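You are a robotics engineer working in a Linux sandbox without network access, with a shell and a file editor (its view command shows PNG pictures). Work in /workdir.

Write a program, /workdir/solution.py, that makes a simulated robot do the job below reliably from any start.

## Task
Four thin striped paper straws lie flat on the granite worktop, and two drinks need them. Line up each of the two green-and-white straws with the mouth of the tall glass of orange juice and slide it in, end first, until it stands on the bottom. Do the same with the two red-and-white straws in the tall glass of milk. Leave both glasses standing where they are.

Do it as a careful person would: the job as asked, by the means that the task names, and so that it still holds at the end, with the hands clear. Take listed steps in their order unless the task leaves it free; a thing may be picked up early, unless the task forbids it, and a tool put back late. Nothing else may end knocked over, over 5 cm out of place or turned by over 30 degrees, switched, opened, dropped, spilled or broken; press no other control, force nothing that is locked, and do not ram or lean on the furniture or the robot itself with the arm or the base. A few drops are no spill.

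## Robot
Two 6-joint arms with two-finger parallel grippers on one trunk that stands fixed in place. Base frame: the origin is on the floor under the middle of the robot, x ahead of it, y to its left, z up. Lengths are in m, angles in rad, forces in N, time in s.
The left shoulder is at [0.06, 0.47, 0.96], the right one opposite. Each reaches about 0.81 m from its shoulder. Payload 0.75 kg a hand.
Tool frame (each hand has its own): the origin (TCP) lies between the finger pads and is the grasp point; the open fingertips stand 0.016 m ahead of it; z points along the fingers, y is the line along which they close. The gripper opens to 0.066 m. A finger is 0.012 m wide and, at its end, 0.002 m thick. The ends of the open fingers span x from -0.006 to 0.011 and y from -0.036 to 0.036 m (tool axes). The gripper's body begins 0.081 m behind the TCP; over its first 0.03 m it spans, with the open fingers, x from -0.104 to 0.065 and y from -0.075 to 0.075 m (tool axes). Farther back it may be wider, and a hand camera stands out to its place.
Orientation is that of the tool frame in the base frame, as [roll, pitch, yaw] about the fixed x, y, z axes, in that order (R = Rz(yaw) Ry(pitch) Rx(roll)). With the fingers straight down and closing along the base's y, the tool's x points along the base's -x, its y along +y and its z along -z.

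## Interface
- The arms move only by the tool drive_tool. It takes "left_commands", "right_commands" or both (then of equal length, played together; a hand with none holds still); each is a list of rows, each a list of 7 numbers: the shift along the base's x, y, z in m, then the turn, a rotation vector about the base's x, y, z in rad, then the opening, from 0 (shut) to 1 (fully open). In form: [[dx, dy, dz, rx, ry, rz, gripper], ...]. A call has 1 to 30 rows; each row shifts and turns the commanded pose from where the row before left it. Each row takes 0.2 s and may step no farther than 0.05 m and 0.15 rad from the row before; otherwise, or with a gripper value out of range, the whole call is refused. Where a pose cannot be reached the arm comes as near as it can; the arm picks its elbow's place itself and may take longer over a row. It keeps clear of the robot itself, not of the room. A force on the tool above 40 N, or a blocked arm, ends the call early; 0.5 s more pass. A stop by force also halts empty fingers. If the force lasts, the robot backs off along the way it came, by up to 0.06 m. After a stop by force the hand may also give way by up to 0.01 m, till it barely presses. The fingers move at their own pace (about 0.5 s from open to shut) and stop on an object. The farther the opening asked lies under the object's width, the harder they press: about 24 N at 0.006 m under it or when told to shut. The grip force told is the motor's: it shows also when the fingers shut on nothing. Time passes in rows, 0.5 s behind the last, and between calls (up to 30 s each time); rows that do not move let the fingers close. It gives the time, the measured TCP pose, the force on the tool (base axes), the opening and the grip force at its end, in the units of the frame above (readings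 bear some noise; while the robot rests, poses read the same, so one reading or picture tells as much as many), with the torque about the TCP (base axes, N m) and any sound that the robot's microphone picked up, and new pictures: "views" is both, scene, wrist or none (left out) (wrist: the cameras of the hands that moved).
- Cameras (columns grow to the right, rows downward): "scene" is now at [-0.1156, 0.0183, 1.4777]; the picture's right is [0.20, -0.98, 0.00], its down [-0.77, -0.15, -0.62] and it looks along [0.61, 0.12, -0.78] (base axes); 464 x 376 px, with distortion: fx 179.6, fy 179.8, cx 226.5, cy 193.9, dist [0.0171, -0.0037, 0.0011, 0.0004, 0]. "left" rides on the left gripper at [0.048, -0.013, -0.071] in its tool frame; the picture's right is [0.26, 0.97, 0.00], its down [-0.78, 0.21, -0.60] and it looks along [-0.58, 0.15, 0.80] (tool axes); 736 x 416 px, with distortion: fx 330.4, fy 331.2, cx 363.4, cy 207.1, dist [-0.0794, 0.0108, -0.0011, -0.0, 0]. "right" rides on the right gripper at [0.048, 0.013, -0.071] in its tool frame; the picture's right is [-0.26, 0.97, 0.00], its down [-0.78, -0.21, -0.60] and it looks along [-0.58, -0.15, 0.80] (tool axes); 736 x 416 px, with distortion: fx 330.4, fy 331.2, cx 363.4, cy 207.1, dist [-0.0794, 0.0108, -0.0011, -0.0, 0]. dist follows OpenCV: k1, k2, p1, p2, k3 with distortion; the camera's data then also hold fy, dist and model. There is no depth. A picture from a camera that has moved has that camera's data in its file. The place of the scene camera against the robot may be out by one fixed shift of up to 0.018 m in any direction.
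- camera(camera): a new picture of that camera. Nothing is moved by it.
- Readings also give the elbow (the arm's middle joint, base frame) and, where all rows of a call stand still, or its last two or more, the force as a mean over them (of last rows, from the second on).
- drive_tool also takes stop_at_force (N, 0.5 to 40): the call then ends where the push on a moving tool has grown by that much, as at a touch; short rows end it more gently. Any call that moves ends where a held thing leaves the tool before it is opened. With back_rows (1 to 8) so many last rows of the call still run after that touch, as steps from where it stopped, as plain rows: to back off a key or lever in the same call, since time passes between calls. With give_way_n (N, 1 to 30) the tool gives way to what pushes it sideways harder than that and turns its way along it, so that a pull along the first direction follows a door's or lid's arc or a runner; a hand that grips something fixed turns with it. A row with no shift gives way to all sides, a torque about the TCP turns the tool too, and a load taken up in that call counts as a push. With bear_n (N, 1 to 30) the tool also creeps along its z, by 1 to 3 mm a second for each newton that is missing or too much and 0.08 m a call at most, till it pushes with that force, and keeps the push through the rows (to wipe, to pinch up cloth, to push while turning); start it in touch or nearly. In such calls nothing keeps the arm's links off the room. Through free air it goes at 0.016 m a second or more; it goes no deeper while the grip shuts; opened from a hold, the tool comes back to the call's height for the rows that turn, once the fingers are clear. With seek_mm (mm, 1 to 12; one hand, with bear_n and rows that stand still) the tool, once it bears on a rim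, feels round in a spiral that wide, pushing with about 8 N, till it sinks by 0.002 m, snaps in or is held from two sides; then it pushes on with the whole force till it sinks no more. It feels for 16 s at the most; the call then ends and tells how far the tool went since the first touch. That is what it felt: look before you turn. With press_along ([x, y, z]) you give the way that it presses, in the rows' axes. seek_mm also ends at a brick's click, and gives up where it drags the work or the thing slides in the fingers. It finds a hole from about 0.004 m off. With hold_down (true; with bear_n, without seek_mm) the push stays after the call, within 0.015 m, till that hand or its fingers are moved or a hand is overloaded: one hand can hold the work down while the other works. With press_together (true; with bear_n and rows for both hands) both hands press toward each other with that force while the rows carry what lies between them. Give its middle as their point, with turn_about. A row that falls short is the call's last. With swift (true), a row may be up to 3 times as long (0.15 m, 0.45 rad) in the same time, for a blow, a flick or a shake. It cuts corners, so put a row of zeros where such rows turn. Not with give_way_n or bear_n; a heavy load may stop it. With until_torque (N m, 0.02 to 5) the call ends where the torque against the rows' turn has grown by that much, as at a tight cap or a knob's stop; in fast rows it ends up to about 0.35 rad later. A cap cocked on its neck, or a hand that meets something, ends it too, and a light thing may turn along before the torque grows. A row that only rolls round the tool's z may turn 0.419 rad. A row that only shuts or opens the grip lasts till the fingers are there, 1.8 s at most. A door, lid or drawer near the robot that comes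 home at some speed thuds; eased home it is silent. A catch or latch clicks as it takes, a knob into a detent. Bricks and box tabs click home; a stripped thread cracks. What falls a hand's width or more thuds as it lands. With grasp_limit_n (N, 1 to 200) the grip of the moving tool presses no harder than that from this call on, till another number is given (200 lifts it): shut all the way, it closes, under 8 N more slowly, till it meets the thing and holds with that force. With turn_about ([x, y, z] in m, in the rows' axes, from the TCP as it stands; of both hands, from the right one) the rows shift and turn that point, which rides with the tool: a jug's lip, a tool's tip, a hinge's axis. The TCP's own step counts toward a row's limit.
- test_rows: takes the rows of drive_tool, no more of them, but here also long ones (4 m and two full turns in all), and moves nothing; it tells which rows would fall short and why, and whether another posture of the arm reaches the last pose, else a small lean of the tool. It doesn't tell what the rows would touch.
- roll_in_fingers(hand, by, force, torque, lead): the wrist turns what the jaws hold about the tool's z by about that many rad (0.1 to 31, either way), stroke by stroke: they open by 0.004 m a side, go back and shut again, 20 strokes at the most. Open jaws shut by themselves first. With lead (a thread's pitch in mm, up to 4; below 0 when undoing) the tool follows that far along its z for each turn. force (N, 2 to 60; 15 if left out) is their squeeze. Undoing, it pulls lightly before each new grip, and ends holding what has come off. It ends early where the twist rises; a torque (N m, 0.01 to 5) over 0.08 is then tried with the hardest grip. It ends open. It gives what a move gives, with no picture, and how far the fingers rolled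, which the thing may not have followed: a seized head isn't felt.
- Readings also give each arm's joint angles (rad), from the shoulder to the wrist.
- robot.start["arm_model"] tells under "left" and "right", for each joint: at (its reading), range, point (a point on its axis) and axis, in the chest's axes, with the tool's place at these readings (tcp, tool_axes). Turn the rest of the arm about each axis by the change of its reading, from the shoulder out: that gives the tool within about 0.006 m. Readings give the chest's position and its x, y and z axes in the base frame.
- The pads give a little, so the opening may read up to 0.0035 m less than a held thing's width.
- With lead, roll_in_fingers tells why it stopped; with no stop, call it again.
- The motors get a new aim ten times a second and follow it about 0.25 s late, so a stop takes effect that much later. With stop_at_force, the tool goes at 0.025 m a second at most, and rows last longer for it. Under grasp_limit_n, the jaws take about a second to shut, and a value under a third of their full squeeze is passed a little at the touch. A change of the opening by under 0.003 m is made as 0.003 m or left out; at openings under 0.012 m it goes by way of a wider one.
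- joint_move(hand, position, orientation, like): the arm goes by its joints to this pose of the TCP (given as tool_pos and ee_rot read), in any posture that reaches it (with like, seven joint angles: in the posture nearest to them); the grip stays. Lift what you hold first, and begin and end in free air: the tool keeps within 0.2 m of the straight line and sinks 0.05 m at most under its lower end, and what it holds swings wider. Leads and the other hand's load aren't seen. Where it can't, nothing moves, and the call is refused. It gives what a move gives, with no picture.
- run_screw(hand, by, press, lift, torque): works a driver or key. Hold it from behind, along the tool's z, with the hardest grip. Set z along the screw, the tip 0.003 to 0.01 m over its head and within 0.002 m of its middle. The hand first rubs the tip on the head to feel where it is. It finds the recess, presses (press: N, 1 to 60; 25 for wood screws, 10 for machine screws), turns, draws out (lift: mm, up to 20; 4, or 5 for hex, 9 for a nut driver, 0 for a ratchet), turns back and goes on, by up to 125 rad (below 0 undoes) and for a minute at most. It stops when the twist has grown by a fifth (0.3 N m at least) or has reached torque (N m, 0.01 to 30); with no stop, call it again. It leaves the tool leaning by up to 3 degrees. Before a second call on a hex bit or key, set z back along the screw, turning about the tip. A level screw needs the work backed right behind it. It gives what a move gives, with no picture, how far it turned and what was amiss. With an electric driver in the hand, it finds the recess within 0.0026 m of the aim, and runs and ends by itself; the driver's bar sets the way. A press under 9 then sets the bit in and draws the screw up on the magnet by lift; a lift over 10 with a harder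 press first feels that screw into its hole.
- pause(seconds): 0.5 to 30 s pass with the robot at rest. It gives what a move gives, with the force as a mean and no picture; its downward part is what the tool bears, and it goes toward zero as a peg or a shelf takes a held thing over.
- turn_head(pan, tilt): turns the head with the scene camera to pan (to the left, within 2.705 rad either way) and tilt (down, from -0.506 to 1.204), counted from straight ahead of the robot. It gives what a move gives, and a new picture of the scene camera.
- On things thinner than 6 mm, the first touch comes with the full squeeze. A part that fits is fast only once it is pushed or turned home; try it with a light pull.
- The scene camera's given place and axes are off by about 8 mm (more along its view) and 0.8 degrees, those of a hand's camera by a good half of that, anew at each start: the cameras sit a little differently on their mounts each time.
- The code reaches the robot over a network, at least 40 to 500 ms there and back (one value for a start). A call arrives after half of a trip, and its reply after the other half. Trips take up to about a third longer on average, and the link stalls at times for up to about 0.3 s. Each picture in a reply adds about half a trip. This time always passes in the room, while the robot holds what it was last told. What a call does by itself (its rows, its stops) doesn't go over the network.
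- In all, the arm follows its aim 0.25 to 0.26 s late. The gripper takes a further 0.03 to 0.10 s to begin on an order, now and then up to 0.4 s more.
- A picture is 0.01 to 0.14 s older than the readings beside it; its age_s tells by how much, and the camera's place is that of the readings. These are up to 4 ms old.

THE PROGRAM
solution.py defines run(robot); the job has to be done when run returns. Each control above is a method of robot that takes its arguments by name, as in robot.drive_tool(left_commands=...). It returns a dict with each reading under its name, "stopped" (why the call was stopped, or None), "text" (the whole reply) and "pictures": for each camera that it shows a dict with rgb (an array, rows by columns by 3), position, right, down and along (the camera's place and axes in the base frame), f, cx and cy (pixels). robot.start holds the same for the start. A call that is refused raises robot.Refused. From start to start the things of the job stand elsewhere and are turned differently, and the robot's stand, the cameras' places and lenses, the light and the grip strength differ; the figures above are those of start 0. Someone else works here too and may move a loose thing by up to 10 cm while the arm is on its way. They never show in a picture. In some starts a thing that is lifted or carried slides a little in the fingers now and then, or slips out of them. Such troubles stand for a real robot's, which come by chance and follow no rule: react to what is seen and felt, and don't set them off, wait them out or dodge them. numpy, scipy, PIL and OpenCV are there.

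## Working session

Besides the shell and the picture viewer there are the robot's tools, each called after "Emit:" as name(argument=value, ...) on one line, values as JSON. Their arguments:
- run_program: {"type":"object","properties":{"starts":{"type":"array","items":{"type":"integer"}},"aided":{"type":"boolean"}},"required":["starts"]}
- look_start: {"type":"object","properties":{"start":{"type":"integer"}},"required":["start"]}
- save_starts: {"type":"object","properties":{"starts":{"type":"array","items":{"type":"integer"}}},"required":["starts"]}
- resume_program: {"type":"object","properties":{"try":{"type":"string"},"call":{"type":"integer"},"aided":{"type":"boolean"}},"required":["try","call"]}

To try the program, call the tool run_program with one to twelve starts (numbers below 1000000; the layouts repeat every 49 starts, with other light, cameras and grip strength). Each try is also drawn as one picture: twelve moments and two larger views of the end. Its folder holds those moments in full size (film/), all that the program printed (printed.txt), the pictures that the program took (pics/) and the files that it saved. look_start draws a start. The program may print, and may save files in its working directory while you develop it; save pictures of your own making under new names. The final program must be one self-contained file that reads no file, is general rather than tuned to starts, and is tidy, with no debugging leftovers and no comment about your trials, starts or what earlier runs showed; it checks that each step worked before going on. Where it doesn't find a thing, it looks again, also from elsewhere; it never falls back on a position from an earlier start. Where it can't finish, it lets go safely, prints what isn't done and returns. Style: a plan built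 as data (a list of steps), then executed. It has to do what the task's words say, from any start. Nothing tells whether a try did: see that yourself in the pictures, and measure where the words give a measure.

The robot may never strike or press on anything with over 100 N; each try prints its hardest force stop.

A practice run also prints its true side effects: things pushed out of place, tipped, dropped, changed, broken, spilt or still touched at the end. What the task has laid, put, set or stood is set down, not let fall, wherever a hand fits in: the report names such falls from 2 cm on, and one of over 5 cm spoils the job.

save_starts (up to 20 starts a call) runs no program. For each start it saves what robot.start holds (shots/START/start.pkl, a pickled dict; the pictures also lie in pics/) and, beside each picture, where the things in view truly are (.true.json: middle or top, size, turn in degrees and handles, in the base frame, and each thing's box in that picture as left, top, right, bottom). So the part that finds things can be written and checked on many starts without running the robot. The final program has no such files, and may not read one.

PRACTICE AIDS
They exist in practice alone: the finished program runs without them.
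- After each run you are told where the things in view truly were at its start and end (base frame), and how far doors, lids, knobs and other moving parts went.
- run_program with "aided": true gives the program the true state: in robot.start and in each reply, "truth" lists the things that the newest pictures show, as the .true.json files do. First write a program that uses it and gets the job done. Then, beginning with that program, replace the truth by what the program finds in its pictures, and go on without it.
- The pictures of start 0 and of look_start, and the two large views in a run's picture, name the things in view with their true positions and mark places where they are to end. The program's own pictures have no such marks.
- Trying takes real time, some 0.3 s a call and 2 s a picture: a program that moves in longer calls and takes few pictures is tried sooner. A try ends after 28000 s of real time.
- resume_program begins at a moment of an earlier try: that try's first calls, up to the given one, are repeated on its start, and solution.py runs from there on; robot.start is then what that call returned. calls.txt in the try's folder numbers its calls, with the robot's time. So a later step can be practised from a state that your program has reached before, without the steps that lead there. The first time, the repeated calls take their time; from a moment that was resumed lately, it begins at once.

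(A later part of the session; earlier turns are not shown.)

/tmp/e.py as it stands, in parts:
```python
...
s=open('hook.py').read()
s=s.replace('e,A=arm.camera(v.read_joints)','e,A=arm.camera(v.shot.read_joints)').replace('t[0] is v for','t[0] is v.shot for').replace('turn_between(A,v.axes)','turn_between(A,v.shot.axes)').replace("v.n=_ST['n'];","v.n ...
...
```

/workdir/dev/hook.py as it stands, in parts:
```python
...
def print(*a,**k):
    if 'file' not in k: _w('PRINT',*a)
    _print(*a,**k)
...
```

```bash
cd /workdir && cat > dev/t32.py <<'EOF'
import pickle,sys,numpy as np,glob,re
for d in sorted(glob.glob('/workdir/runs/%s_start*'%sys.argv[1])):
    print(d.split('/')[-1])
    L=open(d+'/dev.txt').read().split('\n');seq=[];y=None;lasta=None
    def flush(tag):
        global seq
        if seq:
            good=[s for s in seq if s[2]<5.75 or s[3]>.6]
            print('  ',hand,tag,len(seq),' '.join('%s[%.1f]%.1f/%.1f'%('*' if 0 else '',s[0]-1,s[2],s[3]) for s in good))
        seq=[]
    for l in L:
        r=re.search(r'#(\d+) (\w) p \[(.*?)\].*F (\S+) op ([\d.]+)/([\d.]+)/([\d.]+)',l)
        if r:
            a,x,f=map(float,r.groups()[4:]);hand=r[2]
            if 4<a<10:
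                if lasta==a: seq[-1][3]=(seq[-1][3]+f)/2
                else: seq.append([a,y,x,f])
            else: y=x
            lasta=a
        if 'PRINT' in l: flush(l.split('PRINT')[1][:12]+l[-12:])
EOF
python dev/t32.py 026; grep -h "left the tool" -A0 runs/026*/dev.txt | head -3
python - <<'EOF'
import pickle,glob
for d in sorted(glob.glob('/workdir/runs/026_start*')):
    EV,_=pickle.load(open(d+'/log.pkl','rb'))
    for i,(n,kw,r) in enumerate(EV):
        if r.get('stopped'):
            h='left' if 'left_commands' in kw else 'right'
            print(d[-8:],i,h,[ (round(list(EV[j][1].values())[0][-1][-1]*66,1),round(EV[j][2][h+'_opening']*1e3,1),EV[j][2][h+'_grasp_force']) for j in range(i-4,i+2) if EV[j][0]=='drive_tool'])
EOF
```

```text
026_start21
   r  green the rmeasured one 56 [5.3]7.8/1.4 [5.3]5.7/0.1 [5.3]5.7/0.1 [5.1]5.4/0.8 [5.1]5.7/0.0 [5.1]5.4/1.0 [5.1]5.7/0.0 [5.1]5.7/0.0 [5.1]5.4/0.2 [4.9]5.4/1.3 [4.9]5.4/0.5 [4.9]5.4/1.1 [4.9]5.7/0.1 [4.9]5.4/1.0 [4.9]5.4/0.2 [4.7]5.4/1.6 [4.7]5.4/1.7 [4.7]5.4/0.9 [4.7]5.4/1.4 [4.7]5.4/2.0 [4.7]5.4/1.2 [4.5]5.4/1.4 [4.5]5.4/1.8 [4.5]5.1/2.0 [4.5]5.4/1.6 [4.5]5.4/1.9 [4.5]5.4/2.0 [4.5]5.1/2.5 [4.5]5.1/2.2 [4.3]5.4/2.3 [4.3]5.1/2.4 [4.3]5.1/2.8 [4.3]5.1/2.9 [4.3]5.1/2.5 [4.3]5.1/2.8 [4.3]5.1/3.0 [4.1]5.1/2.5 [4.1]5.1/2.7
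   l  green serie series done 21 [5.3]7.0/0.8 [5.3]5.7/0.6 [5.3]5.7/1.2 [5.3]5.7/1.5 [5.3]5.7/1.4 [5.3]5.7/1.1 [5.3]5.7/1.0 [5.1]5.7/0.1 [5.1]5.7/0.1 [5.1]5.1/0.1 [4.9]5.7/0.2 [4.9]5.1/0.2
   r  red the rigmeasured one 57 [5.3]6.7/0.9 [5.3]5.7/0.5 [5.3]5.4/0.2 [5.3]6.2/0.9 [5.3]6.2/0.9 [5.1]5.4/0.6 [5.1]5.4/0.4 [5.1]6.2/0.8 [5.1]5.7/0.4 [4.9]5.4/1.2 [4.9]5.4/1.1 [4.9]5.4/1.2 [4.9]5.4/0.9 [4.9]5.4/1.2 [4.7]5.4/1.3 [4.7]5.4/2.1 [4.7]5.4/0.3 [4.7]5.4/0.8 [4.7]5.4/1.5 [4.7]5.4/1.6 [4.5]5.4/1.9 [4.5]5.7/0.1 [4.5]5.4/1.9 [4.5]5.4/1.9 [4.5]5.4/0.7 [4.5]6.5/0.9 [4.3]5.1/2.9 [4.3]5.7/0.1 [4.3]5.7/0.4 [4.3]5.4/1.2 [4.3]5.1/2.8 [4.3]5.4/3.0 [4.3]5.4/0.7 [4.3]5.4/1.8 [4.1]5.4/1.8 [4.1]5.4/3.0 [4.1]5.4/3.0
   r  red series  series done 71 [5.3]6.5/0.9 [5.3]7.0/0.7 [5.3]5.7/0.3 [5.1]5.7/0.6 [5.1]5.4/0.2 [5.1]5.4/1.4 [5.1]5.4/0.6 [5.1]6.7/0.7 [4.9]5.4/2.0 [4.9]5.4/1.2 [4.9]6.7/0.7 [4.9]5.4/0.9 [4.9]7.0/0.9 [4.9]5.7/0.2 [4.7]5.4/0.8 [4.7]5.4/1.2 [4.5]5.4/0.5 [4.5]5.4/2.7 [4.5]5.7/0.2 [4.3]5.4/0.7 [4.3]5.4/2.2 [4.3]5.7/0.1 [4.3]5.4/1.6 [4.3]5.1/3.1 [4.3]5.4/0.3 [4.1]5.4/2.6 [4.1]5.1/3.2 [4.1]5.7/0.5 [4.1]5.4/1.9 [4.1]5.1/3.5 [4.1]5.1/3.7 [4.1]5.7/0.1 [3.9]5.4/2.1 [3.9]5.1/2.8 [3.9]5.1/3.5 [3.9]5.7/0.5 [3.9]4.1/0.1 [3.9]5.7/0.1 [3.9]5.1/0.2
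026_start28
   l  green the lout of reach 31 [5.3]5.5/0.7 [5.3]5.5/0.0 [5.1]5.5/0.1 [5.1]5.5/0.2 [4.9]5.5/1.2 [4.9]5.5/1.1
   l  green serie series done 72 [5.3]5.5/0.3 [5.1]5.5/0.2 [4.9]5.5/0.8 [4.9]5.5/1.1 [4.9]5.5/0.6 [4.9]5.5/1.1 [4.9]5.5/1.2 [4.9]5.5/0.0 [4.7]5.5/0.8 [4.7]5.5/1.0 [4.7]5.5/1.9 [4.7]5.5/1.6 [4.7]5.5/0.2 [4.7]5.5/1.2 [4.7]5.5/1.4 [4.7]5.5/1.7 [4.5]5.5/1.9 [4.5]5.5/1.8 [4.5]5.5/1.8 [4.5]5.5/1.7 [4.5]5.5/1.8 [4.5]5.5/1.6 [4.5]5.5/1.7 [4.5]5.5/1.9 [4.5]5.5/1.9 [4.3]5.5/1.9 [4.3]5.5/1.6 [4.3]5.5/2.0 [4.3]5.5/2.0 [4.3]5.5/1.8 [4.3]5.5/1.9 [4.3]5.5/2.0 [4.3]5.5/2.0 [4.3]5.5/1.6 [4.1]5.5/1.9 [4.1]5.5/2.0 [4.1]5.5/1.5 [4.1]5.5/1.5 [4.1]5.5/1.5 [4.1]5.5/1.8 [4.1]5.5/2.0 [4.1]5.5/1.2 [4.1]5.5/1.8 [3.9]5.5/1.6 [3.9]5.5/1.8 [3.9]5.5/1.6 [3.9]5.5/1.9 [3.9]5.5/1.8 [3.9]5.5/1.6 [3.9]5.5/2.2 [3.9]5.5/1.6 [3.9]5.5/1.6
   r  red series  series done 72 [5.3]5.9/1.0 [5.3]6.6/1.5 [5.3]6.6/1.5 [5.1]6.2/1.1 [5.1]6.2/1.1 [5.1]7.4/1.6 [5.1]7.0/1.2 [5.1]5.5/0.4 [4.9]5.5/1.4 [4.9]7.4/1.9 [4.9]5.9/1.3 [4.9]5.5/0.9 [4.7]5.9/1.1 [4.7]5.5/0.8 [4.7]7.0/1.4 [4.7]6.2/1.5 [4.7]6.6/0.9 [4.5]5.5/1.1 [4.5]5.5/2.0 [4.5]5.5/2.0 [4.5]5.5/2.5 [4.5]5.5/2.5 [4.3]5.5/2.2 [4.3]5.5/1.9 [4.3]5.1/1.7 [4.3]6.2/1.1 [4.3]5.5/2.0 [4.3]5.5/2.3 [4.3]6.6/1.7 [4.3]5.5/1.3 [4.3]5.5/1.4 [4.1]5.5/1.4 [4.1]6.2/1.0 [4.1]6.6/1.2 [4.1]5.5/1.8 [4.1]5.5/2.0 [4.1]6.2/1.2 [3.9]5.1/3.0 [3.9]5.5/3.2 [3.9]5.5/3.2 [3.9]5.1/2.8 [3.9]5.1/2.6 [3.9]5.1/3.2 [3.9]5.1/2.6 [3.9]5.1/2.9 [3.9]5.1/2.5
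   r  red series  series done 58 [5.3]5.5/0.2 [5.3]6.2/0.7 [5.3]6.2/1.3 [5.3]6.6/0.8 [5.3]6.2/1.4 [5.3]6.6/1.4 [5.1]7.4/0.9 [5.1]5.9/1.4 [5.1]6.6/2.0 [5.1]7.0/1.7 [5.1]5.5/1.2 [5.1]7.4/1.4 [5.1]6.6/1.4 [4.9]7.4/1.6 [4.9]5.5/0.9 [4.9]7.4/0.8 [4.9]7.4/1.2 [4.9]5.5/0.1 [4.9]7.0/1.2 [4.9]6.2/1.6 [4.7]5.5/0.1 [4.7]5.5/1.9 [4.7]6.6/1.5 [4.7]5.5/1.5 [4.5]5.5/0.7 [4.5]5.5/1.6 [4.5]5.5/0.9 [4.5]5.5/1.8 [4.3]5.9/0.8 [4.3]5.5/0.3 [4.3]5.5/0.1 [4.3]6.6/1.5 [4.3]4.3/0.1 [4.1]5.5/0.9 [4.1]5.5/0.0 [4.1]5.1/0.4
026_start31
   l  green serie series done 51 [5.3]7.0/1.8 [5.3]5.6/0.0 [5.3]5.6/0.2 [5.3]5.6/0.6 [5.3]5.6/0.5 [5.3]5.6/0.0 [5.1]5.6/0.4 [5.1]5.6/0.3 [5.1]5.6/1.0 [5.1]5.6/0.6 [5.1]5.6/0.4 [5.1]5.6/0.0 [5.1]5.6/0.0 [5.1]5.6/0.2 [5.1]5.6/0.6 [4.9]5.6/1.1 [4.9]5.6/0.4 [4.9]5.6/1.2 [4.9]5.6/1.1 [4.9]5.6/1.2 [4.9]5.9/1.1 [4.9]5.3/0.8 [4.9]5.6/0.6 [4.9]5.6/0.6 [4.7]5.6/0.0 [4.7]5.6/0.0 [4.7]5.6/0.1 [4.7]5.6/0.6 [4.7]5.6/0.4 [4.7]5.3/1.5 [4.7]5.3/2.2 [4.5]5.6/2.2 [4.5]5.6/1.1 [4.5]5.3/0.7 [4.5]5.6/1.3 [4.5]5.6/0.3 [4.5]5.6/0.1 [4.5]5.6/0.6 [4.5]5.6/0.6 [4.5]5.6/0.0 [4.3]2.8/11.3 [4.3]5.6/0.0 [4.3]4.9/0.1 [4.3]5.3/0.1 [4.3]4.6/0.1
   l  green serie series done 72 [5.3]6.6/2.6 [5.3]7.0/2.2 [5.3]6.6/2.5 [5.3]7.7/3.5 [5.3]7.3/1.5 [5.3]6.6/1.9 [5.3]7.0/2.0 [5.3]7.7/1.6 [5.1]7.0/2.0 [5.1]7.3/1.0 [5.1]5.6/0.5 [5.1]7.3/1.0 [5.1]6.3/0.8 [5.1]5.9/1.4 [5.1]5.3/1.2 [4.9]5.6/1.6 [4.9]6.6/1.1 [4.9]6.6/0.8 [4.9]7.0/1.9 [4.9]7.0/1.6 [4.9]7.7/3.2 [4.9]7.0/1.5 [4.7]5.6/2.2 [4.7]6.3/2.4 [4.7]6.6/2.1 [4.7]7.0/1.9 [4.7]5.9/1.4 [4.7]5.6/2.5 [4.7]5.9/1.6 [4.5]5.6/1.6 [4.5]6.3/2.5 [4.5]7.3/3.1 [4.5]6.3/2.7 [4.5]6.3/2.9 [4.5]5.9/3.2 [4.5]5.9/1.9 [4.5]5.9/2.0 [4.5]5.9/2.5 [4.3]5.6/2.5 [4.3]5.6/2.1 [4.3]6.3/3.0 [4.3]6.6/1.5 [4.3]5.6/0.5 [4.3]5.9/4.3 [4.3]5.3/3.2 [4.1]6.6/1.6 [4.1]5.6/1.0 [4.1]5.3/3.2 [4.1]5.6/0.6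 [4.1]6.3/2.0 [4.1]5.6/0.5 [4.1]5.3/3.5 [3.9]5.6/0.2 [3.9]5.3/2.6 [3.9]5.9/0.7 [3.9]4.2/0.2 [3.9]4.9/3.0 [3.9]5.9/2.3 [3.9]5.6/2.8 [3.9]5.3/4.2 [3.9]5.9/1.2
   r  red the rigmeasured one 62 [5.3]5.9/1.0 [5.3]5.6/0.3 [5.3]5.6/0.7 [5.3]7.3/0.8 [5.1]6.3/0.9 [5.1]6.3/0.8 [5.1]6.6/1.1 [5.1]7.7/2.1 [5.1]7.3/3.5 [5.1]5.6/0.0 [4.9]5.3/1.4 [4.9]5.6/0.3 [4.9]5.6/1.0 [4.7]5.6/0.6 [4.7]6.6/1.4 [4.7]5.9/1.0 [4.7]6.3/2.8 [4.7]6.6/1.4 [4.7]6.6/2.1 [4.5]5.3/2.6 [4.5]5.6/0.0 [4.5]6.6/0.9 [4.5]5.6/0.9 [4.5]5.3/2.3 [4.5]6.6/1.5 [4.5]5.6/2.1 [4.3]5.3/2.8 [4.3]5.3/0.9 [4.3]5.3/3.0 [4.3]5.6/0.2 [4.1]5.6/0.0 [4.1]5.6/0.5 [4.1]5.3/1.5 [4.1]5.6/1.4 [4.1]5.3/3.0 [4.1]5.3/2.0 [4.1]5.3/2.5
   r  red series  series done 72 [5.3]6.6/2.0 [5.3]5.9/0.8 [5.3]6.3/1.5 [5.3]7.0/1.9 [5.3]5.9/2.4 [5.3]6.6/3.0 [5.1]7.3/1.6 [5.1]6.6/3.2 [5.1]5.6/1.4 [5.1]7.7/3.3 [5.1]7.3/1.2 [5.1]7.0/3.4 [5.1]6.3/2.8 [5.1]6.6/3.1 [5.1]5.9/1.9 [4.9]5.9/1.5 [4.9]6.6/3.2 [4.9]5.6/1.8 [4.9]7.7/3.0 [4.9]7.7/3.6 [4.9]7.3/2.0 [4.9]7.3/3.0 [4.9]7.0/2.1 [4.7]6.3/3.4 [4.7]6.6/3.0 [4.7]5.9/2.1 [4.7]5.6/0.6 [4.7]7.3/2.7 [4.7]5.6/2.2 [4.7]7.3/3.8 [4.7]6.6/1.2 [4.5]5.6/1.0 [4.5]5.3/2.5 [4.5]7.3/3.3 [4.5]6.6/1.9 [4.5]6.3/3.3 [4.5]6.6/1.3 [4.5]7.3/3.0 [4.5]6.6/2.1 [4.5]5.9/3.2 [4.3]5.6/0.4 [4.3]5.3/2.8 [4.3]5.6/0.3 [4.3]5.3/1.9 [4.3]6.6/3.1 [4.3]5.6/1.6 [4.3]5.9/3.4 [4.1]6.3/2.3 [4.1]7.0/3.0 [4.1]5.9/1.5 [4.1]5.6/2.2 [4.1]5.9/2.7 [4.1]5.3/1.4 [4.1]5.3/3.5 [4.1]5.3/3.5 [4.1]7.0/3.4 [3.9]3.8/0.0 [3.9]5.9/3.0 [3.9]6.3/3.2 [3.9]4.9/3.0 [3.9]5.9/2.7 [3.9]6.6/3.5 [3.9]5.6/2.0 [3.9]4.6/0.2
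026_start40
   l  green serie series done 72 [5.3]5.9/1.1 [5.3]5.6/0.1 [5.3]7.6/1.0 [5.3]6.9/0.9 [5.3]5.9/1.1 [5.3]6.3/1.2 [5.1]5.9/0.9 [5.1]5.9/1.4 [5.1]7.3/1.2 [5.1]6.3/0.9 [5.1]6.6/1.2 [4.9]7.3/1.4 [4.9]5.9/1.1 [4.9]6.3/1.1 [4.9]6.9/0.9 [4.9]5.9/0.9 [4.9]5.6/0.8 [4.7]5.9/1.1 [4.7]6.3/0.9 [4.7]5.9/1.2 [4.7]5.3/1.4 [4.7]6.9/1.3 [4.5]5.6/1.1 [4.5]5.3/2.0 [4.5]5.3/1.5 [4.5]6.6/0.7 [4.5]5.6/1.1 [4.5]5.3/1.6 [4.5]5.3/2.5 [4.5]6.6/1.1 [4.5]5.3/2.6 [4.3]5.3/2.5 [4.3]5.3/1.6 [4.3]5.3/2.8 [4.3]6.3/0.9 [4.1]5.3/2.2 [4.1]5.3/3.2 [4.1]5.3/3.3 [4.1]5.3/2.8 [4.1]5.3/3.1 [4.1]6.3/0.9 [4.1]5.3/3.3 [4.1]5.3/3.1 [3.9]5.0/3.2 [3.9]5.3/2.8 [3.9]5.3/3.5 [3.9]5.0/3.8 [3.9]5.6/0.1 [3.9]4.0/0.1 [3.9]5.9/0.7 [3.9]5.9/1.2 [3.9]5.9/0.6
   l  green the lmeasured one 59 [5.3]5.9/1.3 [5.3]6.3/2.1 [5.3]7.9/2.9 [5.1]5.6/0.1 [5.1]6.6/1.4 [5.1]6.9/2.2 [5.1]5.6/0.1 [5.1]7.3/2.1 [5.1]6.9/1.5 [4.9]6.3/1.4 [4.9]6.6/0.7 [4.9]5.6/0.8 [4.9]5.6/1.2 [4.9]7.3/1.2 [4.9]6.6/2.5 [4.7]5.6/0.8 [4.7]6.6/0.9 [4.7]5.3/0.7 [4.7]5.3/2.0 [4.7]5.6/1.9 [4.5]5.3/1.2 [4.5]6.9/1.4 [4.5]5.3/2.0 [4.5]6.3/1.1 [4.5]5.3/0.5 [4.5]6.3/1.1 [4.5]6.3/0.7 [4.5]5.9/1.4 [4.3]5.3/2.9 [4.3]5.3/2.8 [4.3]6.6/2.0 [4.3]5.6/0.1 [4.3]5.6/0.9 [4.3]5.3/1.9 [4.3]5.3/2.5 [4.3]5.3/3.0 [4.1]5.3/3.2 [4.1]5.6/1.2 [4.1]5.3/1.5 [4.1]5.3/2.4
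   r  red series  series done 72 [5.3]5.6/0.1 [5.1]5.6/0.1 [4.9]5.6/0.6 [4.9]5.6/0.1 [4.7]5.6/0.0 [4.7]5.3/1.2 [4.7]5.3/1.3 [4.7]5.6/0.1 [4.5]5.3/2.0 [4.5]5.3/1.5 [4.5]5.3/1.3 [4.5]5.6/0.2 [4.5]5.3/1.1 [4.5]5.6/0.0 [4.3]5.6/0.0 [4.3]5.6/0.8 [4.3]5.3/1.5 [4.3]5.6/0.1 [4.3]5.6/0.9 [4.3]5.6/0.8 [4.1]5.3/1.8 [4.1]5.6/0.1 [4.1]5.3/2.2 [4.1]5.6/0.2 [4.1]5.3/2.2 [4.1]5.3/1.2 [4.1]5.6/0.0 [4.1]5.3/3.0 [4.1]5.3/0.9 [3.9]5.0/3.8 [3.9]5.3/3.1 [3.9]5.0/4.0 [3.9]5.0/3.3 [3.9]5.3/3.0 [3.9]4.0/0.0 [3.9]5.3/0.0 [3.9]5.6/0.0 [3.9]4.3/0.1
   r  red the rigmeasured one 57 [5.3]5.9/1.8 [5.3]7.6/2.4 [5.3]7.3/3.0 [5.3]5.9/1.6 [5.3]7.9/3.3 [5.3]5.9/2.2 [5.3]5.6/0.7 [5.3]7.3/0.6 [5.1]5.6/1.3 [5.1]5.9/2.7 [5.1]7.6/2.6 [5.1]7.6/2.4 [5.1]7.3/1.9 [5.1]5.9/2.0 [5.1]5.6/1.4 [5.1]7.3/2.6 [5.1]6.3/2.0 [4.9]5.9/2.5 [4.9]7.3/1.4 [4.9]5.6/1.5 [4.9]6.9/2.7 [4.9]7.6/2.6 [4.9]7.3/3.0 [4.9]6.3/1.4 [4.9]5.3/1.6 [4.9]7.3/3.5 [4.7]5.6/0.8 [4.7]6.9/2.8 [4.7]5.9/2.5 [4.7]5.3/2.5 [4.7]5.6/1.5 [4.7]6.3/1.4 [4.7]5.9/1.1 [4.7]6.6/0.9 [4.7]6.3/1.2 [4.5]5.9/0.9 [4.5]5.9/3.4 [4.5]5.3/2.4 [4.5]6.9/1.8 [4.5]5.3/2.1 [4.5]5.9/0.8 [4.5]5.6/1.1 [4.5]6.3/1.1 [4.5]5.6/0.9 [4.3]5.3/2.6 [4.3]5.6/0.6 [4.3]6.9/2.8 [4.3]5.6/3.2 [4.3]5.3/1.9 [4.3]6.9/2.1 [4.3]5.3/1.9 [4.3]6.6/1.6 [4.3]5.3/2.6 [4.1]5.3/2.9 [4.1]5.3/1.8
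026_start5
   l  green serie series done 72 [5.3]7.8/2.0 [5.3]7.1/0.8 [5.3]6.5/2.4 [5.3]5.4/0.7 [5.3]7.5/1.4 [5.3]6.8/0.6 [5.3]5.4/0.8 [5.1]5.4/0.6 [5.1]6.5/0.9 [5.1]7.1/2.6 [5.1]6.1/0.7 [5.1]6.5/3.0 [5.1]5.8/1.1 [5.1]5.4/0.1 [4.9]6.5/1.4 [4.9]5.8/1.0 [4.9]5.8/0.7 [4.9]5.4/1.2 [4.9]7.5/2.7 [4.7]5.4/1.9 [4.7]6.5/0.8 [4.7]7.5/3.1 [4.7]5.4/2.0 [4.7]5.4/1.2 [4.7]6.5/0.9 [4.5]5.4/1.2 [4.5]6.8/2.6 [4.5]5.4/1.2 [4.5]5.4/1.6 [4.5]5.4/1.1 [4.5]5.4/0.4 [4.5]5.4/1.1 [4.5]5.4/2.2 [4.3]5.4/1.6 [4.3]5.4/2.4 [4.3]5.4/1.9 [4.3]5.4/2.6 [4.3]5.4/2.8 [4.1]5.4/0.7 [4.1]5.4/0.1 [4.1]5.4/1.1 [4.1]5.4/1.4 [4.1]6.5/1.1 [4.1]5.1/3.3 [4.1]5.4/0.8 [3.9]5.1/3.5 [3.9]5.1/4.2 [3.9]5.4/2.5 [3.9]5.1/3.8 [3.9]5.4/2.9 [3.9]5.1/4.3 [3.9]4.4/0.4 [3.9]4.8/1.2 [3.9]5.1/1.6
   l  green the lmeasured one 55 [5.3]5.4/0.2 [5.1]5.4/0.2 [5.1]5.4/0.2 [4.9]5.4/0.1 [4.9]5.4/0.0 [4.9]5.4/0.8 [4.7]5.4/0.4 [4.7]5.4/0.9 [4.7]5.4/0.5 [4.7]5.4/0.4 [4.7]5.4/0.5 [4.7]5.4/0.1 [4.7]5.4/1.3 [4.7]5.4/1.5 [4.5]5.4/0.1 [4.5]5.4/1.1 [4.5]5.4/1.0 [4.5]5.4/2.0 [4.5]5.4/1.2 [4.5]5.4/1.4 [4.5]5.4/2.7 [4.3]5.4/0.1 [4.3]5.4/1.6 [4.3]5.4/2.5 [4.3]5.1/2.5 [4.3]5.4/2.5 [4.3]5.4/2.1 [4.3]5.4/1.7 [4.3]5.4/3.0 [4.1]5.1/2.7
   r  red series  series done 66 [5.1]5.4/0.2 [4.9]5.4/0.6 [4.9]5.4/0.1 [4.9]5.4/0.6 [4.9]5.4/0.1 [4.9]5.4/0.1 [4.7]5.4/0.8 [4.7]5.4/0.6 [4.7]5.4/0.0 [4.7]5.4/1.1 [4.7]5.4/0.1 [4.5]5.4/0.1 [4.5]5.4/0.3 [4.5]5.4/0.1 [4.5]5.4/0.7 [4.5]5.4/0.1 [4.3]5.4/0.1 [4.3]5.4/0.2 [4.3]5.1/2.1 [4.3]5.4/0.1 [4.3]5.1/2.6 [4.3]5.4/0.5 [4.3]5.4/1.9 [4.1]5.4/0.1 [4.1]5.1/2.9 [4.1]5.4/0.7 [4.1]5.4/0.2 [4.1]5.4/1.5 [4.1]5.4/0.2 [4.1]5.4/1.9 [3.9]3.4/13.8 [3.9]5.1/0.1 [3.9]5.1/0.1
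   r  red series  series done 65 [5.3]7.8/2.9 [5.3]8.2/2.6 [5.3]6.8/2.5 [5.3]7.8/3.5 [5.3]7.8/2.6 [5.1]7.8/3.0 [5.1]7.5/1.8 [5.1]7.5/3.5 [5.1]5.4/0.5 [5.1]6.8/1.0 [5.1]5.4/1.1 [4.9]5.4/0.1 [4.9]6.1/1.4 [4.9]5.4/1.1 [4.9]7.5/2.8 [4.9]6.8/1.2 [4.9]5.4/1.5 [4.9]7.1/2.8 [4.7]5.4/0.1 [4.7]6.5/0.9 [4.7]7.5/3.2 [4.7]7.1/3.0 [4.7]6.1/2.0 [4.7]7.1/3.5 [4.7]6.1/2.0 [4.7]6.1/2.0 [4.5]5.4/0.0 [4.5]6.5/3.0 [4.5]7.1/3.2 [4.5]6.5/1.1 [4.5]6.5/2.4 [4.5]6.1/3.2 [4.5]5.8/1.5 [4.3]5.4/2.6 [4.3]7.1/3.2 [4.3]6.5/2.2 [4.3]5.4/3.0 [4.3]6.8/3.0 [4.3]5.4/1.6 [4.3]5.4/2.9 [4.3]6.8/1.9 [4.1]5.4/1.4 [4.1]5.4/0.1 [4.1]5.4/0.1 [4.1]5.1/3.2 [4.1]5.4/2.0 [4.1]5.4/2.9 [4.1]5.4/0.0 [4.1]5.4/1.8 [3.9]4.1/0.0 [3.9]4.8/0.1
026_start8
   l  green serie series done 60 [5.3]5.9/1.1 [5.3]5.4/0.2 [5.3]5.4/0.2 [5.1]5.4/0.6 [4.9]5.4/1.0 [4.9]5.6/0.0 [4.9]5.4/0.8 [4.9]5.4/1.5 [4.9]5.4/0.3 [4.7]5.4/1.0 [4.7]5.4/1.9 [4.7]5.3/2.1 [4.7]5.4/1.0 [4.7]5.4/1.2 [4.7]5.3/2.0 [4.7]5.4/1.2 [4.5]5.4/1.2 [4.5]5.3/1.9 [4.5]5.3/2.3 [4.5]5.3/2.5 [4.5]5.3/2.2 [4.5]5.3/2.8 [4.5]5.3/2.4 [4.5]5.3/2.0 [4.5]5.3/2.5 [4.3]5.3/2.8 [4.3]5.3/2.4 [4.3]5.3/2.2 [4.3]5.3/2.5 [4.3]5.3/2.3 [4.3]5.3/2.5 [4.3]5.3/2.5 [4.3]5.3/2.5 [4.3]5.3/2.5 [4.1]5.0/0.9 [4.1]5.6/0.1 [4.1]5.3/0.1 [4.1]4.6/0.3 [4.1]5.1/0.1
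   l  green the lmeasured one 62 [5.1]5.4/0.2 [5.1]5.4/1.1 [4.9]5.4/0.7 [4.9]5.4/1.2 [4.9]5.4/0.6 [4.9]5.4/1.3 [4.9]5.4/0.3 [4.9]5.4/1.0 [4.7]5.6/0.0 [4.7]5.4/1.1 [4.7]5.4/1.2 [4.7]5.4/0.8 [4.7]5.3/2.1 [4.7]5.4/0.9 [4.7]5.3/1.5 [4.5]5.3/2.3 [4.5]5.3/2.1 [4.5]5.3/2.6 [4.5]5.3/2.2 [4.5]5.3/1.9 [4.5]5.4/2.8 [4.5]5.3/2.0 [4.3]5.3/2.1 [4.3]5.3/1.7 [4.3]5.3/2.6 [4.3]5.3/2.2 [4.3]5.3/2.5 [4.3]5.3/2.2 [4.3]5.3/2.6 [4.3]5.3/3.0 [4.3]5.3/2.7 [4.1]5.3/2.2 [4.1]5.3/2.9 [4.1]5.3/2.4 [4.1]5.3/2.2 [4.1]5.3/2.3 [4.1]5.3/2.4 [4.1]5.3/2.3 [4.1]5.3/2.5
   r  red series  series done 72 [5.3]6.2/0.9 [5.3]5.6/1.1 [5.1]5.9/1.2 [5.1]5.4/0.9 [5.1]6.1/1.1 [5.1]5.8/1.8 [5.1]5.4/0.1 [5.1]5.6/0.1 [4.9]6.1/0.9 [4.9]6.7/1.4 [4.9]6.9/1.0 [4.9]6.2/1.1 [4.9]5.4/1.3 [4.9]5.4/1.4 [4.7]5.1/1.6 [4.7]5.1/1.5 [4.7]5.6/1.1 [4.7]5.8/1.4 [4.7]6.4/1.3 [4.7]6.1/0.8 [4.7]5.4/1.4 [4.7]5.4/2.0 [4.5]5.4/1.4 [4.5]5.8/2.1 [4.5]6.1/1.4 [4.5]5.3/2.8 [4.5]5.6/1.4 [4.5]5.6/1.4 [4.3]6.2/1.4 [4.3]5.4/0.2 [4.3]5.4/1.1 [4.3]4.6/1.2 [4.3]6.1/0.7 [4.3]5.0/0.9 [4.1]5.1/1.1 [4.1]4.6/0.8 [4.1]5.0/0.8 [4.1]4.6/0.7 [4.1]5.0/1.5 [4.1]5.0/1.8 [4.1]4.6/1.4 [4.1]4.6/0.6 [3.9]5.0/1.5 [3.9]4.8/1.2 [3.9]5.1/2.2 [3.9]4.6/0.9 [3.9]5.0/0.7 [3.9]4.6/0.1 [3.9]5.0/0.9 [3.9]5.1/1.0
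   r  red the rigmeasured one 56 [5.3]5.4/0.9 [5.3]7.0/1.4 [5.3]7.7/1.2 [5.1]6.4/0.7 [5.1]5.9/0.7 [4.9]5.4/1.1 [4.9]5.4/0.5 [4.7]5.6/0.0 [4.7]5.4/0.8 [4.7]5.4/0.4 [4.7]5.6/0.1 [4.5]5.3/1.7 [4.5]5.4/1.1 [4.5]5.4/1.6 [4.5]5.4/0.8 [4.3]6.4/0.7 [4.3]5.6/0.0 [4.3]5.1/2.6 [4.3]5.6/0.0 [4.3]5.3/1.9 [4.3]5.4/0.6 [4.1]5.3/1.4 [4.1]5.1/2.7
 226.9    REPLY stopped in row 1 (right hand): the held thing left the tool; the commanded pose is now the measured one ['stopped in row 1 (right hand): the held thing left the tool; the commanded pose is now the measured one']
 226.9 PRINT green the right arm stopped: stopped in row 1 (right hand): the held thing left the tool; the commanded pose is now the measured one
--
_start21 196 right [(13.0, 13.2, 0.1), (5.1, 5.1, 2.6), (5.1, 5.1, 2.8), (13.0, 13.2, 0.0), (5.1, 5.1, 2.9), (26.0, 26.2, 0.1)]
_start21 434 right [(13.0, 13.2, 0.0), (5.1, 5.4, 2.8), (5.1, 5.4, 3.1), (13.0, 13.2, 0.0), (5.1, 5.1, 2.6), (26.0, 26.2, 0.1)]
_start31 569 right [(13.0, 13.3, 0.1), (5.1, 5.3, 2.3), (5.1, 5.3, 2.7), (13.0, 12.9, 0.0), (5.1, 5.3, 3.5), (26.0, 26.2, 0.1)]
_start40 413 left [(13.0, 13.2, 0.1), (5.1, 5.3, 2.4), (5.1, 5.3, 2.4), (13.0, 13.2, 0.1), (5.1, 5.3, 3.2), (26.0, 26.1, 0.0)]
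_start40 785 right [(13.0, 12.5, 0.1), (5.1, 5.3, 1.3), (5.1, 5.3, 2.2), (13.0, 13.2, 0.1), (5.1, 5.3, 3.8), (26.0, 26.1, 0.1)]
6_start5 402 left [(5.3, 5.4, 3.1), (5.3, 5.1, 2.9), (13.0, 12.2, 0.0), (5.1, 5.1, 2.7), (5.1, 5.1, 3.2), (26.0, 25.2, 0.0)]
6_start8 382 left [(13.0, 13.0, 0.1), (5.1, 5.3, 2.3), (5.1, 5.3, 2.7), (13.0, 13.1, 0.0), (5.1, 5.1, 2.2), (26.0, 26.2, 0.2)]
6_start8 744 right [(5.1, 5.3, 1.5), (5.1, 5.3, 1.2), (13.0, 13.3, 0.1), (5.1, 5.1, 2.7), (5.1, 5.3, 2.1), (26.0, 26.2, 0.1)]
```

```bash
cd /workdir && awk '/PINCH/{n++} n==2' runs/026_start21/dev.txt | cut -c1-170 | head -110
```

```text
 234.9 PINCH ['green']
 240.8    #200 l p [0.4326 0.0581 0.975 ] lag [-5.7  9.7  1.3] [0.  0.4 0.2] F -5 op 36.0/35.9/0.1  q [-0.83  0.5   1.16 -0.03  1.17 -0.91]
 241.5    #201 l p [0.4396 0.0474 0.9724] lag [-4.5  8.6  0. ] [-0.3  0.1  0.3] F -7 op 36.0/35.9/0.1  q [-0.83  0.55  1.1  -0.02  1.18 -0.92]
 241.5         miss [ 1.2 -1.1 -1.2] [-0.3 -0.3  0.2]
 241.5    #202 PIC left ties 8 off [0.7 0.5 0.3] [-0.01 -0.01 -0.01]
 241.5    sight [[-3.3, 1.7, 0.0], [-3.2, -0.3, 0.0]] shift [-3.3  1.5  0. ]
 243.1    #203 l p [0.4411 0.0405 0.9439] lag [0.8 8.1 4.2] [-0.6 -0.4  0.5] F 7 op 26.0/25.9/0.0  q [-0.84  0.58  1.13 -0.02  1.1  -0.91]
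 243.1         miss [ 5.5 -0.5  4.1] [-0.3 -0.5  0.2]
 243.8    #204 l p [0.4353 0.0395 0.9372] lag [0.3 6.7 1.5] [-0.6 -0.3  0.4] F 6 op 26.0/25.9/0.2  q [-0.85  0.58  1.15 -0.03  1.1  -0.91]
 243.8         miss [-0.5 -1.4 -2.7] [ 0.   0.1 -0.1]
 243.8    #205 PIC left ties 7 off [0.6 0.1 0.3] [ 0.01 -0.01  0.02]
 243.8    sight [[0.4, -1.1, 0.0], [0.4, 0.3, 0.0]] shift [ 0.4 -0.9  0. ]
 244.9    #206 l p [0.4347 0.0364 0.9281] lag [-1.4  6.5  2.3] [-0.3  0.1 -0.1] F 3 op 26.0/25.9/0.0  q [-0.85  0.6   1.15 -0.03  1.08 -0.92]
 244.9         miss [-1.8 -0.1  0.8] [ 0.2  0.3 -0.5]
 244.9 FEEL_DOWN []
 245.6    #207 l p [0.4352 0.0343 0.9208] lag [-2.7  7.3 -1. ] [ 0.1  0.4 -0.1] F -2 op 26.0/25.9/0.1  q [-0.86  0.62  1.15 -0.02  1.07 -0.93]
 245.6         miss [-1.4  0.9 -3.4] [ 0.4  0.4 -0. ]
 246.4    #208 l p [0.4382 0.0313 0.9196] lag [-1.1  5.1  1.8] [-0.2  0.  -0.1] F 4 op 26.0/25.9/0.0  q [-0.86  0.62  1.15 -0.02  1.05 -0.93]
 246.4         miss [ 1.7 -2.3  2.9] [-0.3 -0.4 -0. ]
 247.1    #209 l p [0.4385 0.0311 0.9196] lag [0.7 2.6 5.9] [-0.9 -0.7 -0.1] F 13 op 26.0/25.9/0.1  q [-0.86  0.62  1.16 -0.02  1.04 -0.93]
 247.1         miss [ 2.  -2.6  4. ] [-0.6 -0.7  0. ]
 247.9    #210 l p [0.4383 0.0313 0.9196] lag [0.6 2.8 1.2] [-0.7 -0.7 -0. ] F 2 op 26.0/25.7/0.1  q [-0.86  0.62  1.16 -0.01  1.04 -0.94]
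 247.9   touch at 0.00391592805970109
 248.9    #211 l p [0.4373 0.0314 0.9192] lag [-0.4  2.9  0.7] [-0.8 -0.3 -0. ] F 2 op 13.0/12.7/0.1  q [-0.86  0.62  1.16 -0.02  1.04 -0.93]
 248.9 FEEL_DOWN []
 249.6    #212 l p [0.4363 0.0326 0.9176] lag [-0.7  2.   3.1] [-1.1 -0.4  0.1] F 7 op 13.0/12.4/0.1  q [-0.86  0.62  1.16 -0.02  1.04 -0.93]
 249.6         miss [-0.2 -1.   2.4] [-0.3 -0.1  0.1]
 250.5    #213 l p [0.4362 0.0329 0.9175] lag [-1.1  1.3  7.1] [-1.4 -0.8  0.2] F 4 op 13.0/11.9/0.1  q [-0.86  0.61  1.17 -0.02  1.04 -0.94]
 250.5         miss [-0.3 -0.7  3.9] [-0.3 -0.3  0.1]
 251.2    #214 l p [0.4362 0.0328 0.9176] lag [-1.5  0.6 11.2] [-1.8 -1.1  0.2] F 10 op 13.0/11.9/0.1  q [-0.86  0.61  1.17 -0.02  1.04 -0.93]
 251.2         miss [-0.3 -0.8  4.1] [-0.3 -0.3 -0. ]
 252.0    #215 l p [0.4362 0.0328 0.9175] lag [-1.9 -0.2 15.1] [-2.1 -1.4  0.2] F 6 op 13.0/11.9/0.0  q [-0.86  0.61  1.17 -0.02  1.04 -0.93]
 252.0         miss [-0.3 -0.8  3.9] [-0.3 -0.3 -0. ]
 252.8    #216 l p [0.4364 0.0327 0.9174] lag [-2. -1. 19.] [-2.1 -1.3  0.2] F 9 op 13.0/11.9/0.1  q [-0.86  0.62  1.16 -0.02  1.05 -0.93]
 252.8         miss [-0.2 -0.9  3.9] [0.  0.  0.1]
 253.5    #217 l p [0.4365 0.0323 0.9174] lag [-2.1 -2.3 23. ] [-2.2 -1.5  0.3] F 22 op 13.0/12.7/0.4  q [-0.86  0.62  1.16 -0.02  1.05 -0.93]
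 253.5         miss [-0.1 -1.3  4. ] [-0.1 -0.1  0. ]
 254.3    #218 l p [0.4365 0.0325 0.9174] lag [-2.1 -2.1 15.3] [-2.2 -1.3  0.3] F 14 op 13.0/12.4/0.0  q [-0.86  0.62  1.16 -0.02  1.05 -0.93]
 254.3   touch at 0.0016628596454842937
 255.2    #219 l p [0.4367 0.0337 0.9168] lag [-1.9 -0.9 14.7] [-2.  -1.3  0.2] F 16 op 6.3/7.0/1.2  q [-0.85  0.62  1.16 -0.02  1.05 -0.93]
 256.0    #220 l p [0.4367 0.0338 0.9168] lag [-1.9 -0.8 14.7] [-2.  -1.3  0.2] F 16 op 6.3/7.0/0.5  q [-0.85  0.62  1.16 -0.02  1.05 -0.93]
 257.8    #221 l p [0.4364 0.0328 0.9177] lag [-2.2 -1.8 15.6] [-2.1 -1.3  0.2] F 0 op 13.0/12.7/0.1  q [-0.86  0.62  1.16 -0.02  1.05 -0.93]
 258.6    #222 l p [0.4364 0.0328 0.9177] lag [-2.2 -1.8 15.6] [-2.1 -1.3  0.2] F -1 op 6.3/5.7/0.6  q [-0.86  0.62  1.16 -0.02  1.05 -0.93]
 259.5    #223 l p [0.4364 0.0328 0.9177] lag [-2.2 -1.8 15.6] [-2.1 -1.3  0.2] F -0 op 13.0/12.7/0.0  q [-0.86  0.62  1.16 -0.02  1.05 -0.93]
 260.5    #224 l p [0.4364 0.0329 0.9177] lag [-2.2 -1.7 15.6] [-2.1 -1.3  0.2] F -0 op 6.3/5.7/1.3  q [-0.85  0.62  1.16 -0.02  1.05 -0.93]
 261.2    #225 l p [0.4364 0.0329 0.9177] lag [-2.2 -1.7 15.6] [-2.1 -1.3  0.2] F 0 op 6.3/5.7/1.2  q [-0.85  0.62  1.16 -0.02  1.05 -0.93]
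 262.0    #226 l p [0.4364 0.0329 0.9177] lag [-2.2 -1.7 15.6] [-2.1 -1.3  0.2] F -0 op 13.0/12.7/0.0  q [-0.85  0.62  1.16 -0.02  1.05 -0.93]
 263.0    #227 l p [0.4364 0.033  0.9177] lag [-2.2 -1.6 15.6] [-2.1 -1.3  0.2] F 1 op 6.3/5.7/1.7  q [-0.85  0.62  1.16 -0.02  1.05 -0.93]
 263.7    #228 l p [0.4364 0.033  0.9177] lag [-2.2 -1.6 15.6] [-2.  -1.3  0.2] F -0 op 6.3/5.7/1.3  q [-0.86  0.62  1.16 -0.02  1.05 -0.93]
 264.7    #229 l p [0.4364 0.033  0.9177] lag [-2.2 -1.6 15.6] [-2.  -1.3  0.2] F 1 op 13.0/12.7/0.0  q [-0.86  0.62  1.16 -0.02  1.05 -0.93]
 265.6    #230 l p [0.4364 0.0331 0.9177] lag [-2.2 -1.5 15.6] [-2.  -1.3  0.2] F -1 op 6.3/5.7/1.0  q [-0.86  0.62  1.16 -0.02  1.05 -0.93]
 266.4    #231 l p [0.4364 0.0331 0.9176] lag [-2.2 -1.5 15.5] [-2.  -1.3  0.2] F -0 op 6.3/5.7/1.7  q [-0.86  0.62  1.16 -0.02  1.05 -0.93]
 267.4    #232 l p [0.4364 0.0332 0.9177] lag [-2.2 -1.4 15.6] [-2.  -1.3  0.2] F -3 op 13.0/12.7/0.0  q [-0.86  0.62  1.16 -0.02  1.05 -0.93]
 268.3    #233 l p [0.4365 0.0332 0.9178] lag [-2.1 -1.4 15.7] [-2.  -1.3  0.2] F -3 op 6.3/5.7/0.9  q [-0.85  0.62  1.16 -0.02  1.05 -0.93]
 269.1    #234 l p [0.4365 0.0331 0.9179] lag [-2.1 -1.5 15.8] [-2.  -1.3  0.2] F -3 op 6.3/5.7/1.3  q [-0.86  0.62  1.16 -0.02  1.06 -0.93]
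 270.3    #235 l p [0.4366 0.0331 0.918 ] lag [-2.  -1.5 15.9] [-2.  -1.3  0.2] F -2 op 13.0/12.7/0.0  q [-0.85  0.62  1.16 -0.02  1.06 -0.93]
 271.2    #236 l p [0.4366 0.0331 0.9181] lag [-2.  -1.5 16. ] [-2.  -1.3  0.2] F -2 op 6.3/5.7/1.1  q [-0.85  0.62  1.16 -0.02  1.06 -0.93]
 272.0    #237 l p [0.4366 0.033  0.9182] lag [-2.  -1.5 16.1] [-2.  -1.3  0.2] F -3 op 6.3/5.7/0.8  q [-0.85  0.62  1.15 -0.02  1.06 -0.93]
 273.4    #238 l p [0.4368 0.033  0.9184] lag [-1.8 -1.5 16.3] [-2.  -1.3  0.2] F -2 op 13.0/12.7/0.1  q [-0.85  0.62  1.15 -0.02  1.06 -0.93]
 274.3    #239 l p [0.4369 0.0331 0.9185] lag [-1.7 -1.5 16.4] [-2.  -1.4  0.2] F -3 op 6.3/7.3/0.0  q [-0.86  0.62  1.15 -0.02  1.06 -0.93]
 275.7    #240 l p [0.4369 0.0331 0.9187] lag [-1.7 -1.5 16.6] [-1.9 -1.4  0.2] F -4 op 13.0/13.2/0.0  q [-0.86  0.62  1.15 -0.02  1.06 -0.93]
 276.5    #241 l p [0.437  0.0331 0.9188] lag [-1.6 -1.5 16.7] [-1.9 -1.4  0.1] F -4 op 6.3/6.5/0.0  q [-0.86  0.62  1.15 -0.02  1.06 -0.93]
 277.8    #242 l p [0.437  0.033  0.9192] lag [-1.6 -1.6 17.1] [-1.9 -1.4  0.1] F -2 op 13.0/12.4/0.1  q [-0.86  0.62  1.15 -0.02  1.06 -0.93]
 278.6    #243 l p [0.4371 0.033  0.9193] lag [-1.5 -1.6 17.2] [-1.9 -1.5  0.1] F -3 op 6.1/7.0/0.1  q [-0.86  0.62  1.15 -0.02  1.06 -0.93]
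 279.8    #244 l p [0.4372 0.033  0.9194] lag [-1.4 -1.6 17.3] [-1.9 -1.5  0.1] F -3 op 13.0/13.2/0.1  q [-0.86  0.62  1.15 -0.02  1.06 -0.93]
 280.7    #245 l p [0.4373 0.033  0.9196] lag [-1.3 -1.6 17.5] [-1.9 -1.5  0.1] F -3 op 6.1/6.2/0.2  q [-0.86  0.62  1.15 -0.02  1.06 -0.93]
 282.1    #246 l p [0.4375 0.033  0.9196] lag [-1.1 -1.6 17.5] [-1.9 -1.5  0.1] F -3 op 13.0/13.2/0.1  q [-0.85  0.62  1.15 -0.02  1.06 -0.93]
 282.9    #247 l p [0.4376 0.033  0.9197] lag [-1.  -1.6 17.6] [-1.9 -1.6  0.1] F -3 op 6.1/6.2/0.0  q [-0.86  0.62  1.15 -0.01  1.06 -0.93]
 284.3    #248 l p [0.4378 0.033  0.9199] lag [-0.8 -1.6 17.8] [-1.9 -1.6  0.1] F -3 op 13.0/13.2/0.1  q [-0.85  0.62  1.15 -0.01  1.06 -0.93]
 285.2    #249 l p [0.4379 0.033  0.9199] lag [-0.7 -1.6 17.9] [-1.8 -1.7  0.1] F -3 op 6.1/6.5/0.0  q [-0.86  0.62  1.15 -0.01  1.06 -0.93]
 286.6    #250 l p [0.4379 0.033  0.92  ] lag [-0.7 -1.6 18. ] [-1.8 -1.7  0.1] F -3 op 13.0/13.5/0.1  q [-0.86  0.62  1.15 -0.01  1.06 -0.93]
 287.6    #251 l p [0.4381 0.0331 0.9201] lag [-0.5 -1.5 18.1] [-1.8 -1.8  0. ] F -0 op 6.1/7.0/0.1  q [-0.86  0.62  1.15 -0.01  1.06 -0.93]
 288.5    #252 l p [0.4382 0.0326 0.9197] lag [-0.4 -2.  17.7] [-1.9 -1.8  0.1] F 4 op 13.0/13.0/0.1  q [-0.86  0.62  1.15 -0.01  1.06 -0.93]
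 289.3    #253 l p [0.4382 0.033  0.9196] lag [-0.4 -1.6 17.6] [-1.8 -1.8 -0. ] F -2 op 6.1/5.7/0.1  q [-0.86  0.62  1.15 -0.01  1.06 -0.93]
 290.7    #254 l p [0.4379 0.0328 0.9196] lag [-0.7 -1.8 17.6] [-1.9 -1.7  0.1] F 2 op 13.0/12.7/0.0  q [-0.86  0.62  1.15 -0.01  1.06 -0.93]
 291.6    #255 l p [0.4377 0.0333 0.9196] lag [-0.9 -1.3 17.6] [-1.6 -1.7  0. ] F -4 op 6.1/5.7/0.1  q [-0.86  0.62  1.15 -0.01  1.06 -0.93]
 293.4    #256 l p [0.4379 0.0333 0.9198] lag [-0.7 -1.3 17.8] [-1.6 -1.7  0. ] F -3 op 13.0/12.7/0.0  q [-0.86  0.62  1.15 -0.01  1.06 -0.93]
 294.4    #257 l p [0.4381 0.0329 0.92  ] lag [-0.5 -1.7 18. ] [-1.9 -1.8 -0. ] F 1 op 6.1/5.1/0.1  q [-0.86  0.62  1.15 -0.01  1.06 -0.93]
 295.1    #258 l p [0.4381 0.0329 0.9199] lag [-0.5 -1.7 17.9] [-1.8 -1.8 -0. ] F 2 op 6.1/5.1/0.0  q [-0.86  0.62  1.15 -0.01  1.06 -0.93]
 296.5    #259 l p [0.4376 0.0331 0.9198] lag [-1.  -1.5 17.7] [-1.8 -1.6  0. ] F 2 op 13.0/13.2/0.0  q [-0.86  0.62  1.15 -0.01  1.06 -0.93]
 297.3    #260 l p [0.4373 0.033  0.9201] lag [-1.3 -1.6 18. ] [-1.9 -1.5  0.1] F 2 op 6.1/6.5/0.0  q [-0.86  0.62  1.15 -0.02  1.06 -0.93]
 298.5    #261 l p [0.4371 0.0335 0.92  ] lag [-1.5 -1.1 17.9] [-1.7 -1.5  0.1] F -5 op 13.0/13.5/0.1  q [-0.86  0.62  1.15 -0.01  1.07 -0.93]
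 299.4    #262 l p [0.4369 0.0331 0.9201] lag [-1.7 -1.4 18. ] [-1.8 -1.4  0.1] F 0 op 5.9/6.7/0.1  q [-0.86  0.62  1.15 -0.02  1.07 -0.93]
 300.4    #263 l p [0.4366 0.0325 0.9198] lag [-2.  -2.  17.7] [-1.9 -1.3  0.1] F 3 op 13.0/12.7/0.2  q [-0.86  0.62  1.15 -0.02  1.06 -0.93]
 301.3    #264 l p [0.437  0.033  0.9198] lag [-1.6 -1.6 17.7] [-1.8 -1.4  0.2] F -1 op 5.9/5.7/0.2  q [-0.86  0.62  1.15 -0.01  1.07 -0.93]
 302.7    #265 l p [0.4366 0.0336 0.9202] lag [-1.9 -0.9 18.1] [-1.6 -1.3  0.2] F -4 op 13.0/12.7/0.1  q [-0.86  0.62  1.15 -0.02  1.07 -0.93]
 303.5    #266 l p [0.4364 0.0333 0.9203] lag [-2.1 -1.2 18.2] [-1.7 -1.3  0.2] F -1 op 5.9/5.1/0.2  q [-0.86  0.62  1.15 -0.02  1.07 -0.93]
 304.2    #267 l p [0.4364 0.0333 0.9204] lag [-2.1 -1.2 18.3] [-1.7 -1.3  0.2] F 0 op 5.9/5.1/0.2  q [-0.86  0.62  1.15 -0.02  1.07 -0.93]
 305.0    #268 l p [0.4366 0.0325 0.9203] lag [-2.  -2.  18.2] [-1.9 -1.3  0.2] F 4 op 13.0/13.2/0.0  q [-0.86  0.62  1.15 -0.02  1.07 -0.93]
 306.4    #269 l p [0.4363 0.0329 0.9202] lag [-2.3 -1.6 18.1] [-1.8 -1.2  0.2] F -4 op 26.0/26.2/0.1  q [-0.86  0.62  1.15 -0.02  1.07 -0.93]
 307.5    #270 l p [0.4369 0.0369 0.9745] lag [-1.6  2.3 -7.7] [-0.   0.4 -0. ] F -8 op 26.0/26.2/0.2  q [-0.85  0.62  0.96 -0.02  1.3  -0.93]
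 307.5         miss [  0.2   4.3 -25.8] [ 1.7  1.7 -0.2]
 307.5    #271 PIC left ties 8 off [0.2 0.4 0.4] [-0.03  0.02 -0.06]
 307.5 PRINT green series done
 307.5 RECOVER []
 307.5 WITHDRAW []
 307.5 PARK []
 312.0    #272 l p [0.2325 0.5035 1.2062] lag [5.7 1.6 8.3] [-1.2 -0.4 -0.1] F 10 op 66.0/65.9/0.1  q [ 0.23 -0.49  1.52 -0.05  2.08  0.22]
 312.0 PARK []
 312.0    grasp ('right', np.float64(0.29), array([ 0.3474, -0.194 ,  0.9161]), array([ 0.0066,  0.1735, -0.9848]), [[0.0217, 0.0, 0.0095], [-0.1723, 0.0, 0.0437]])
```

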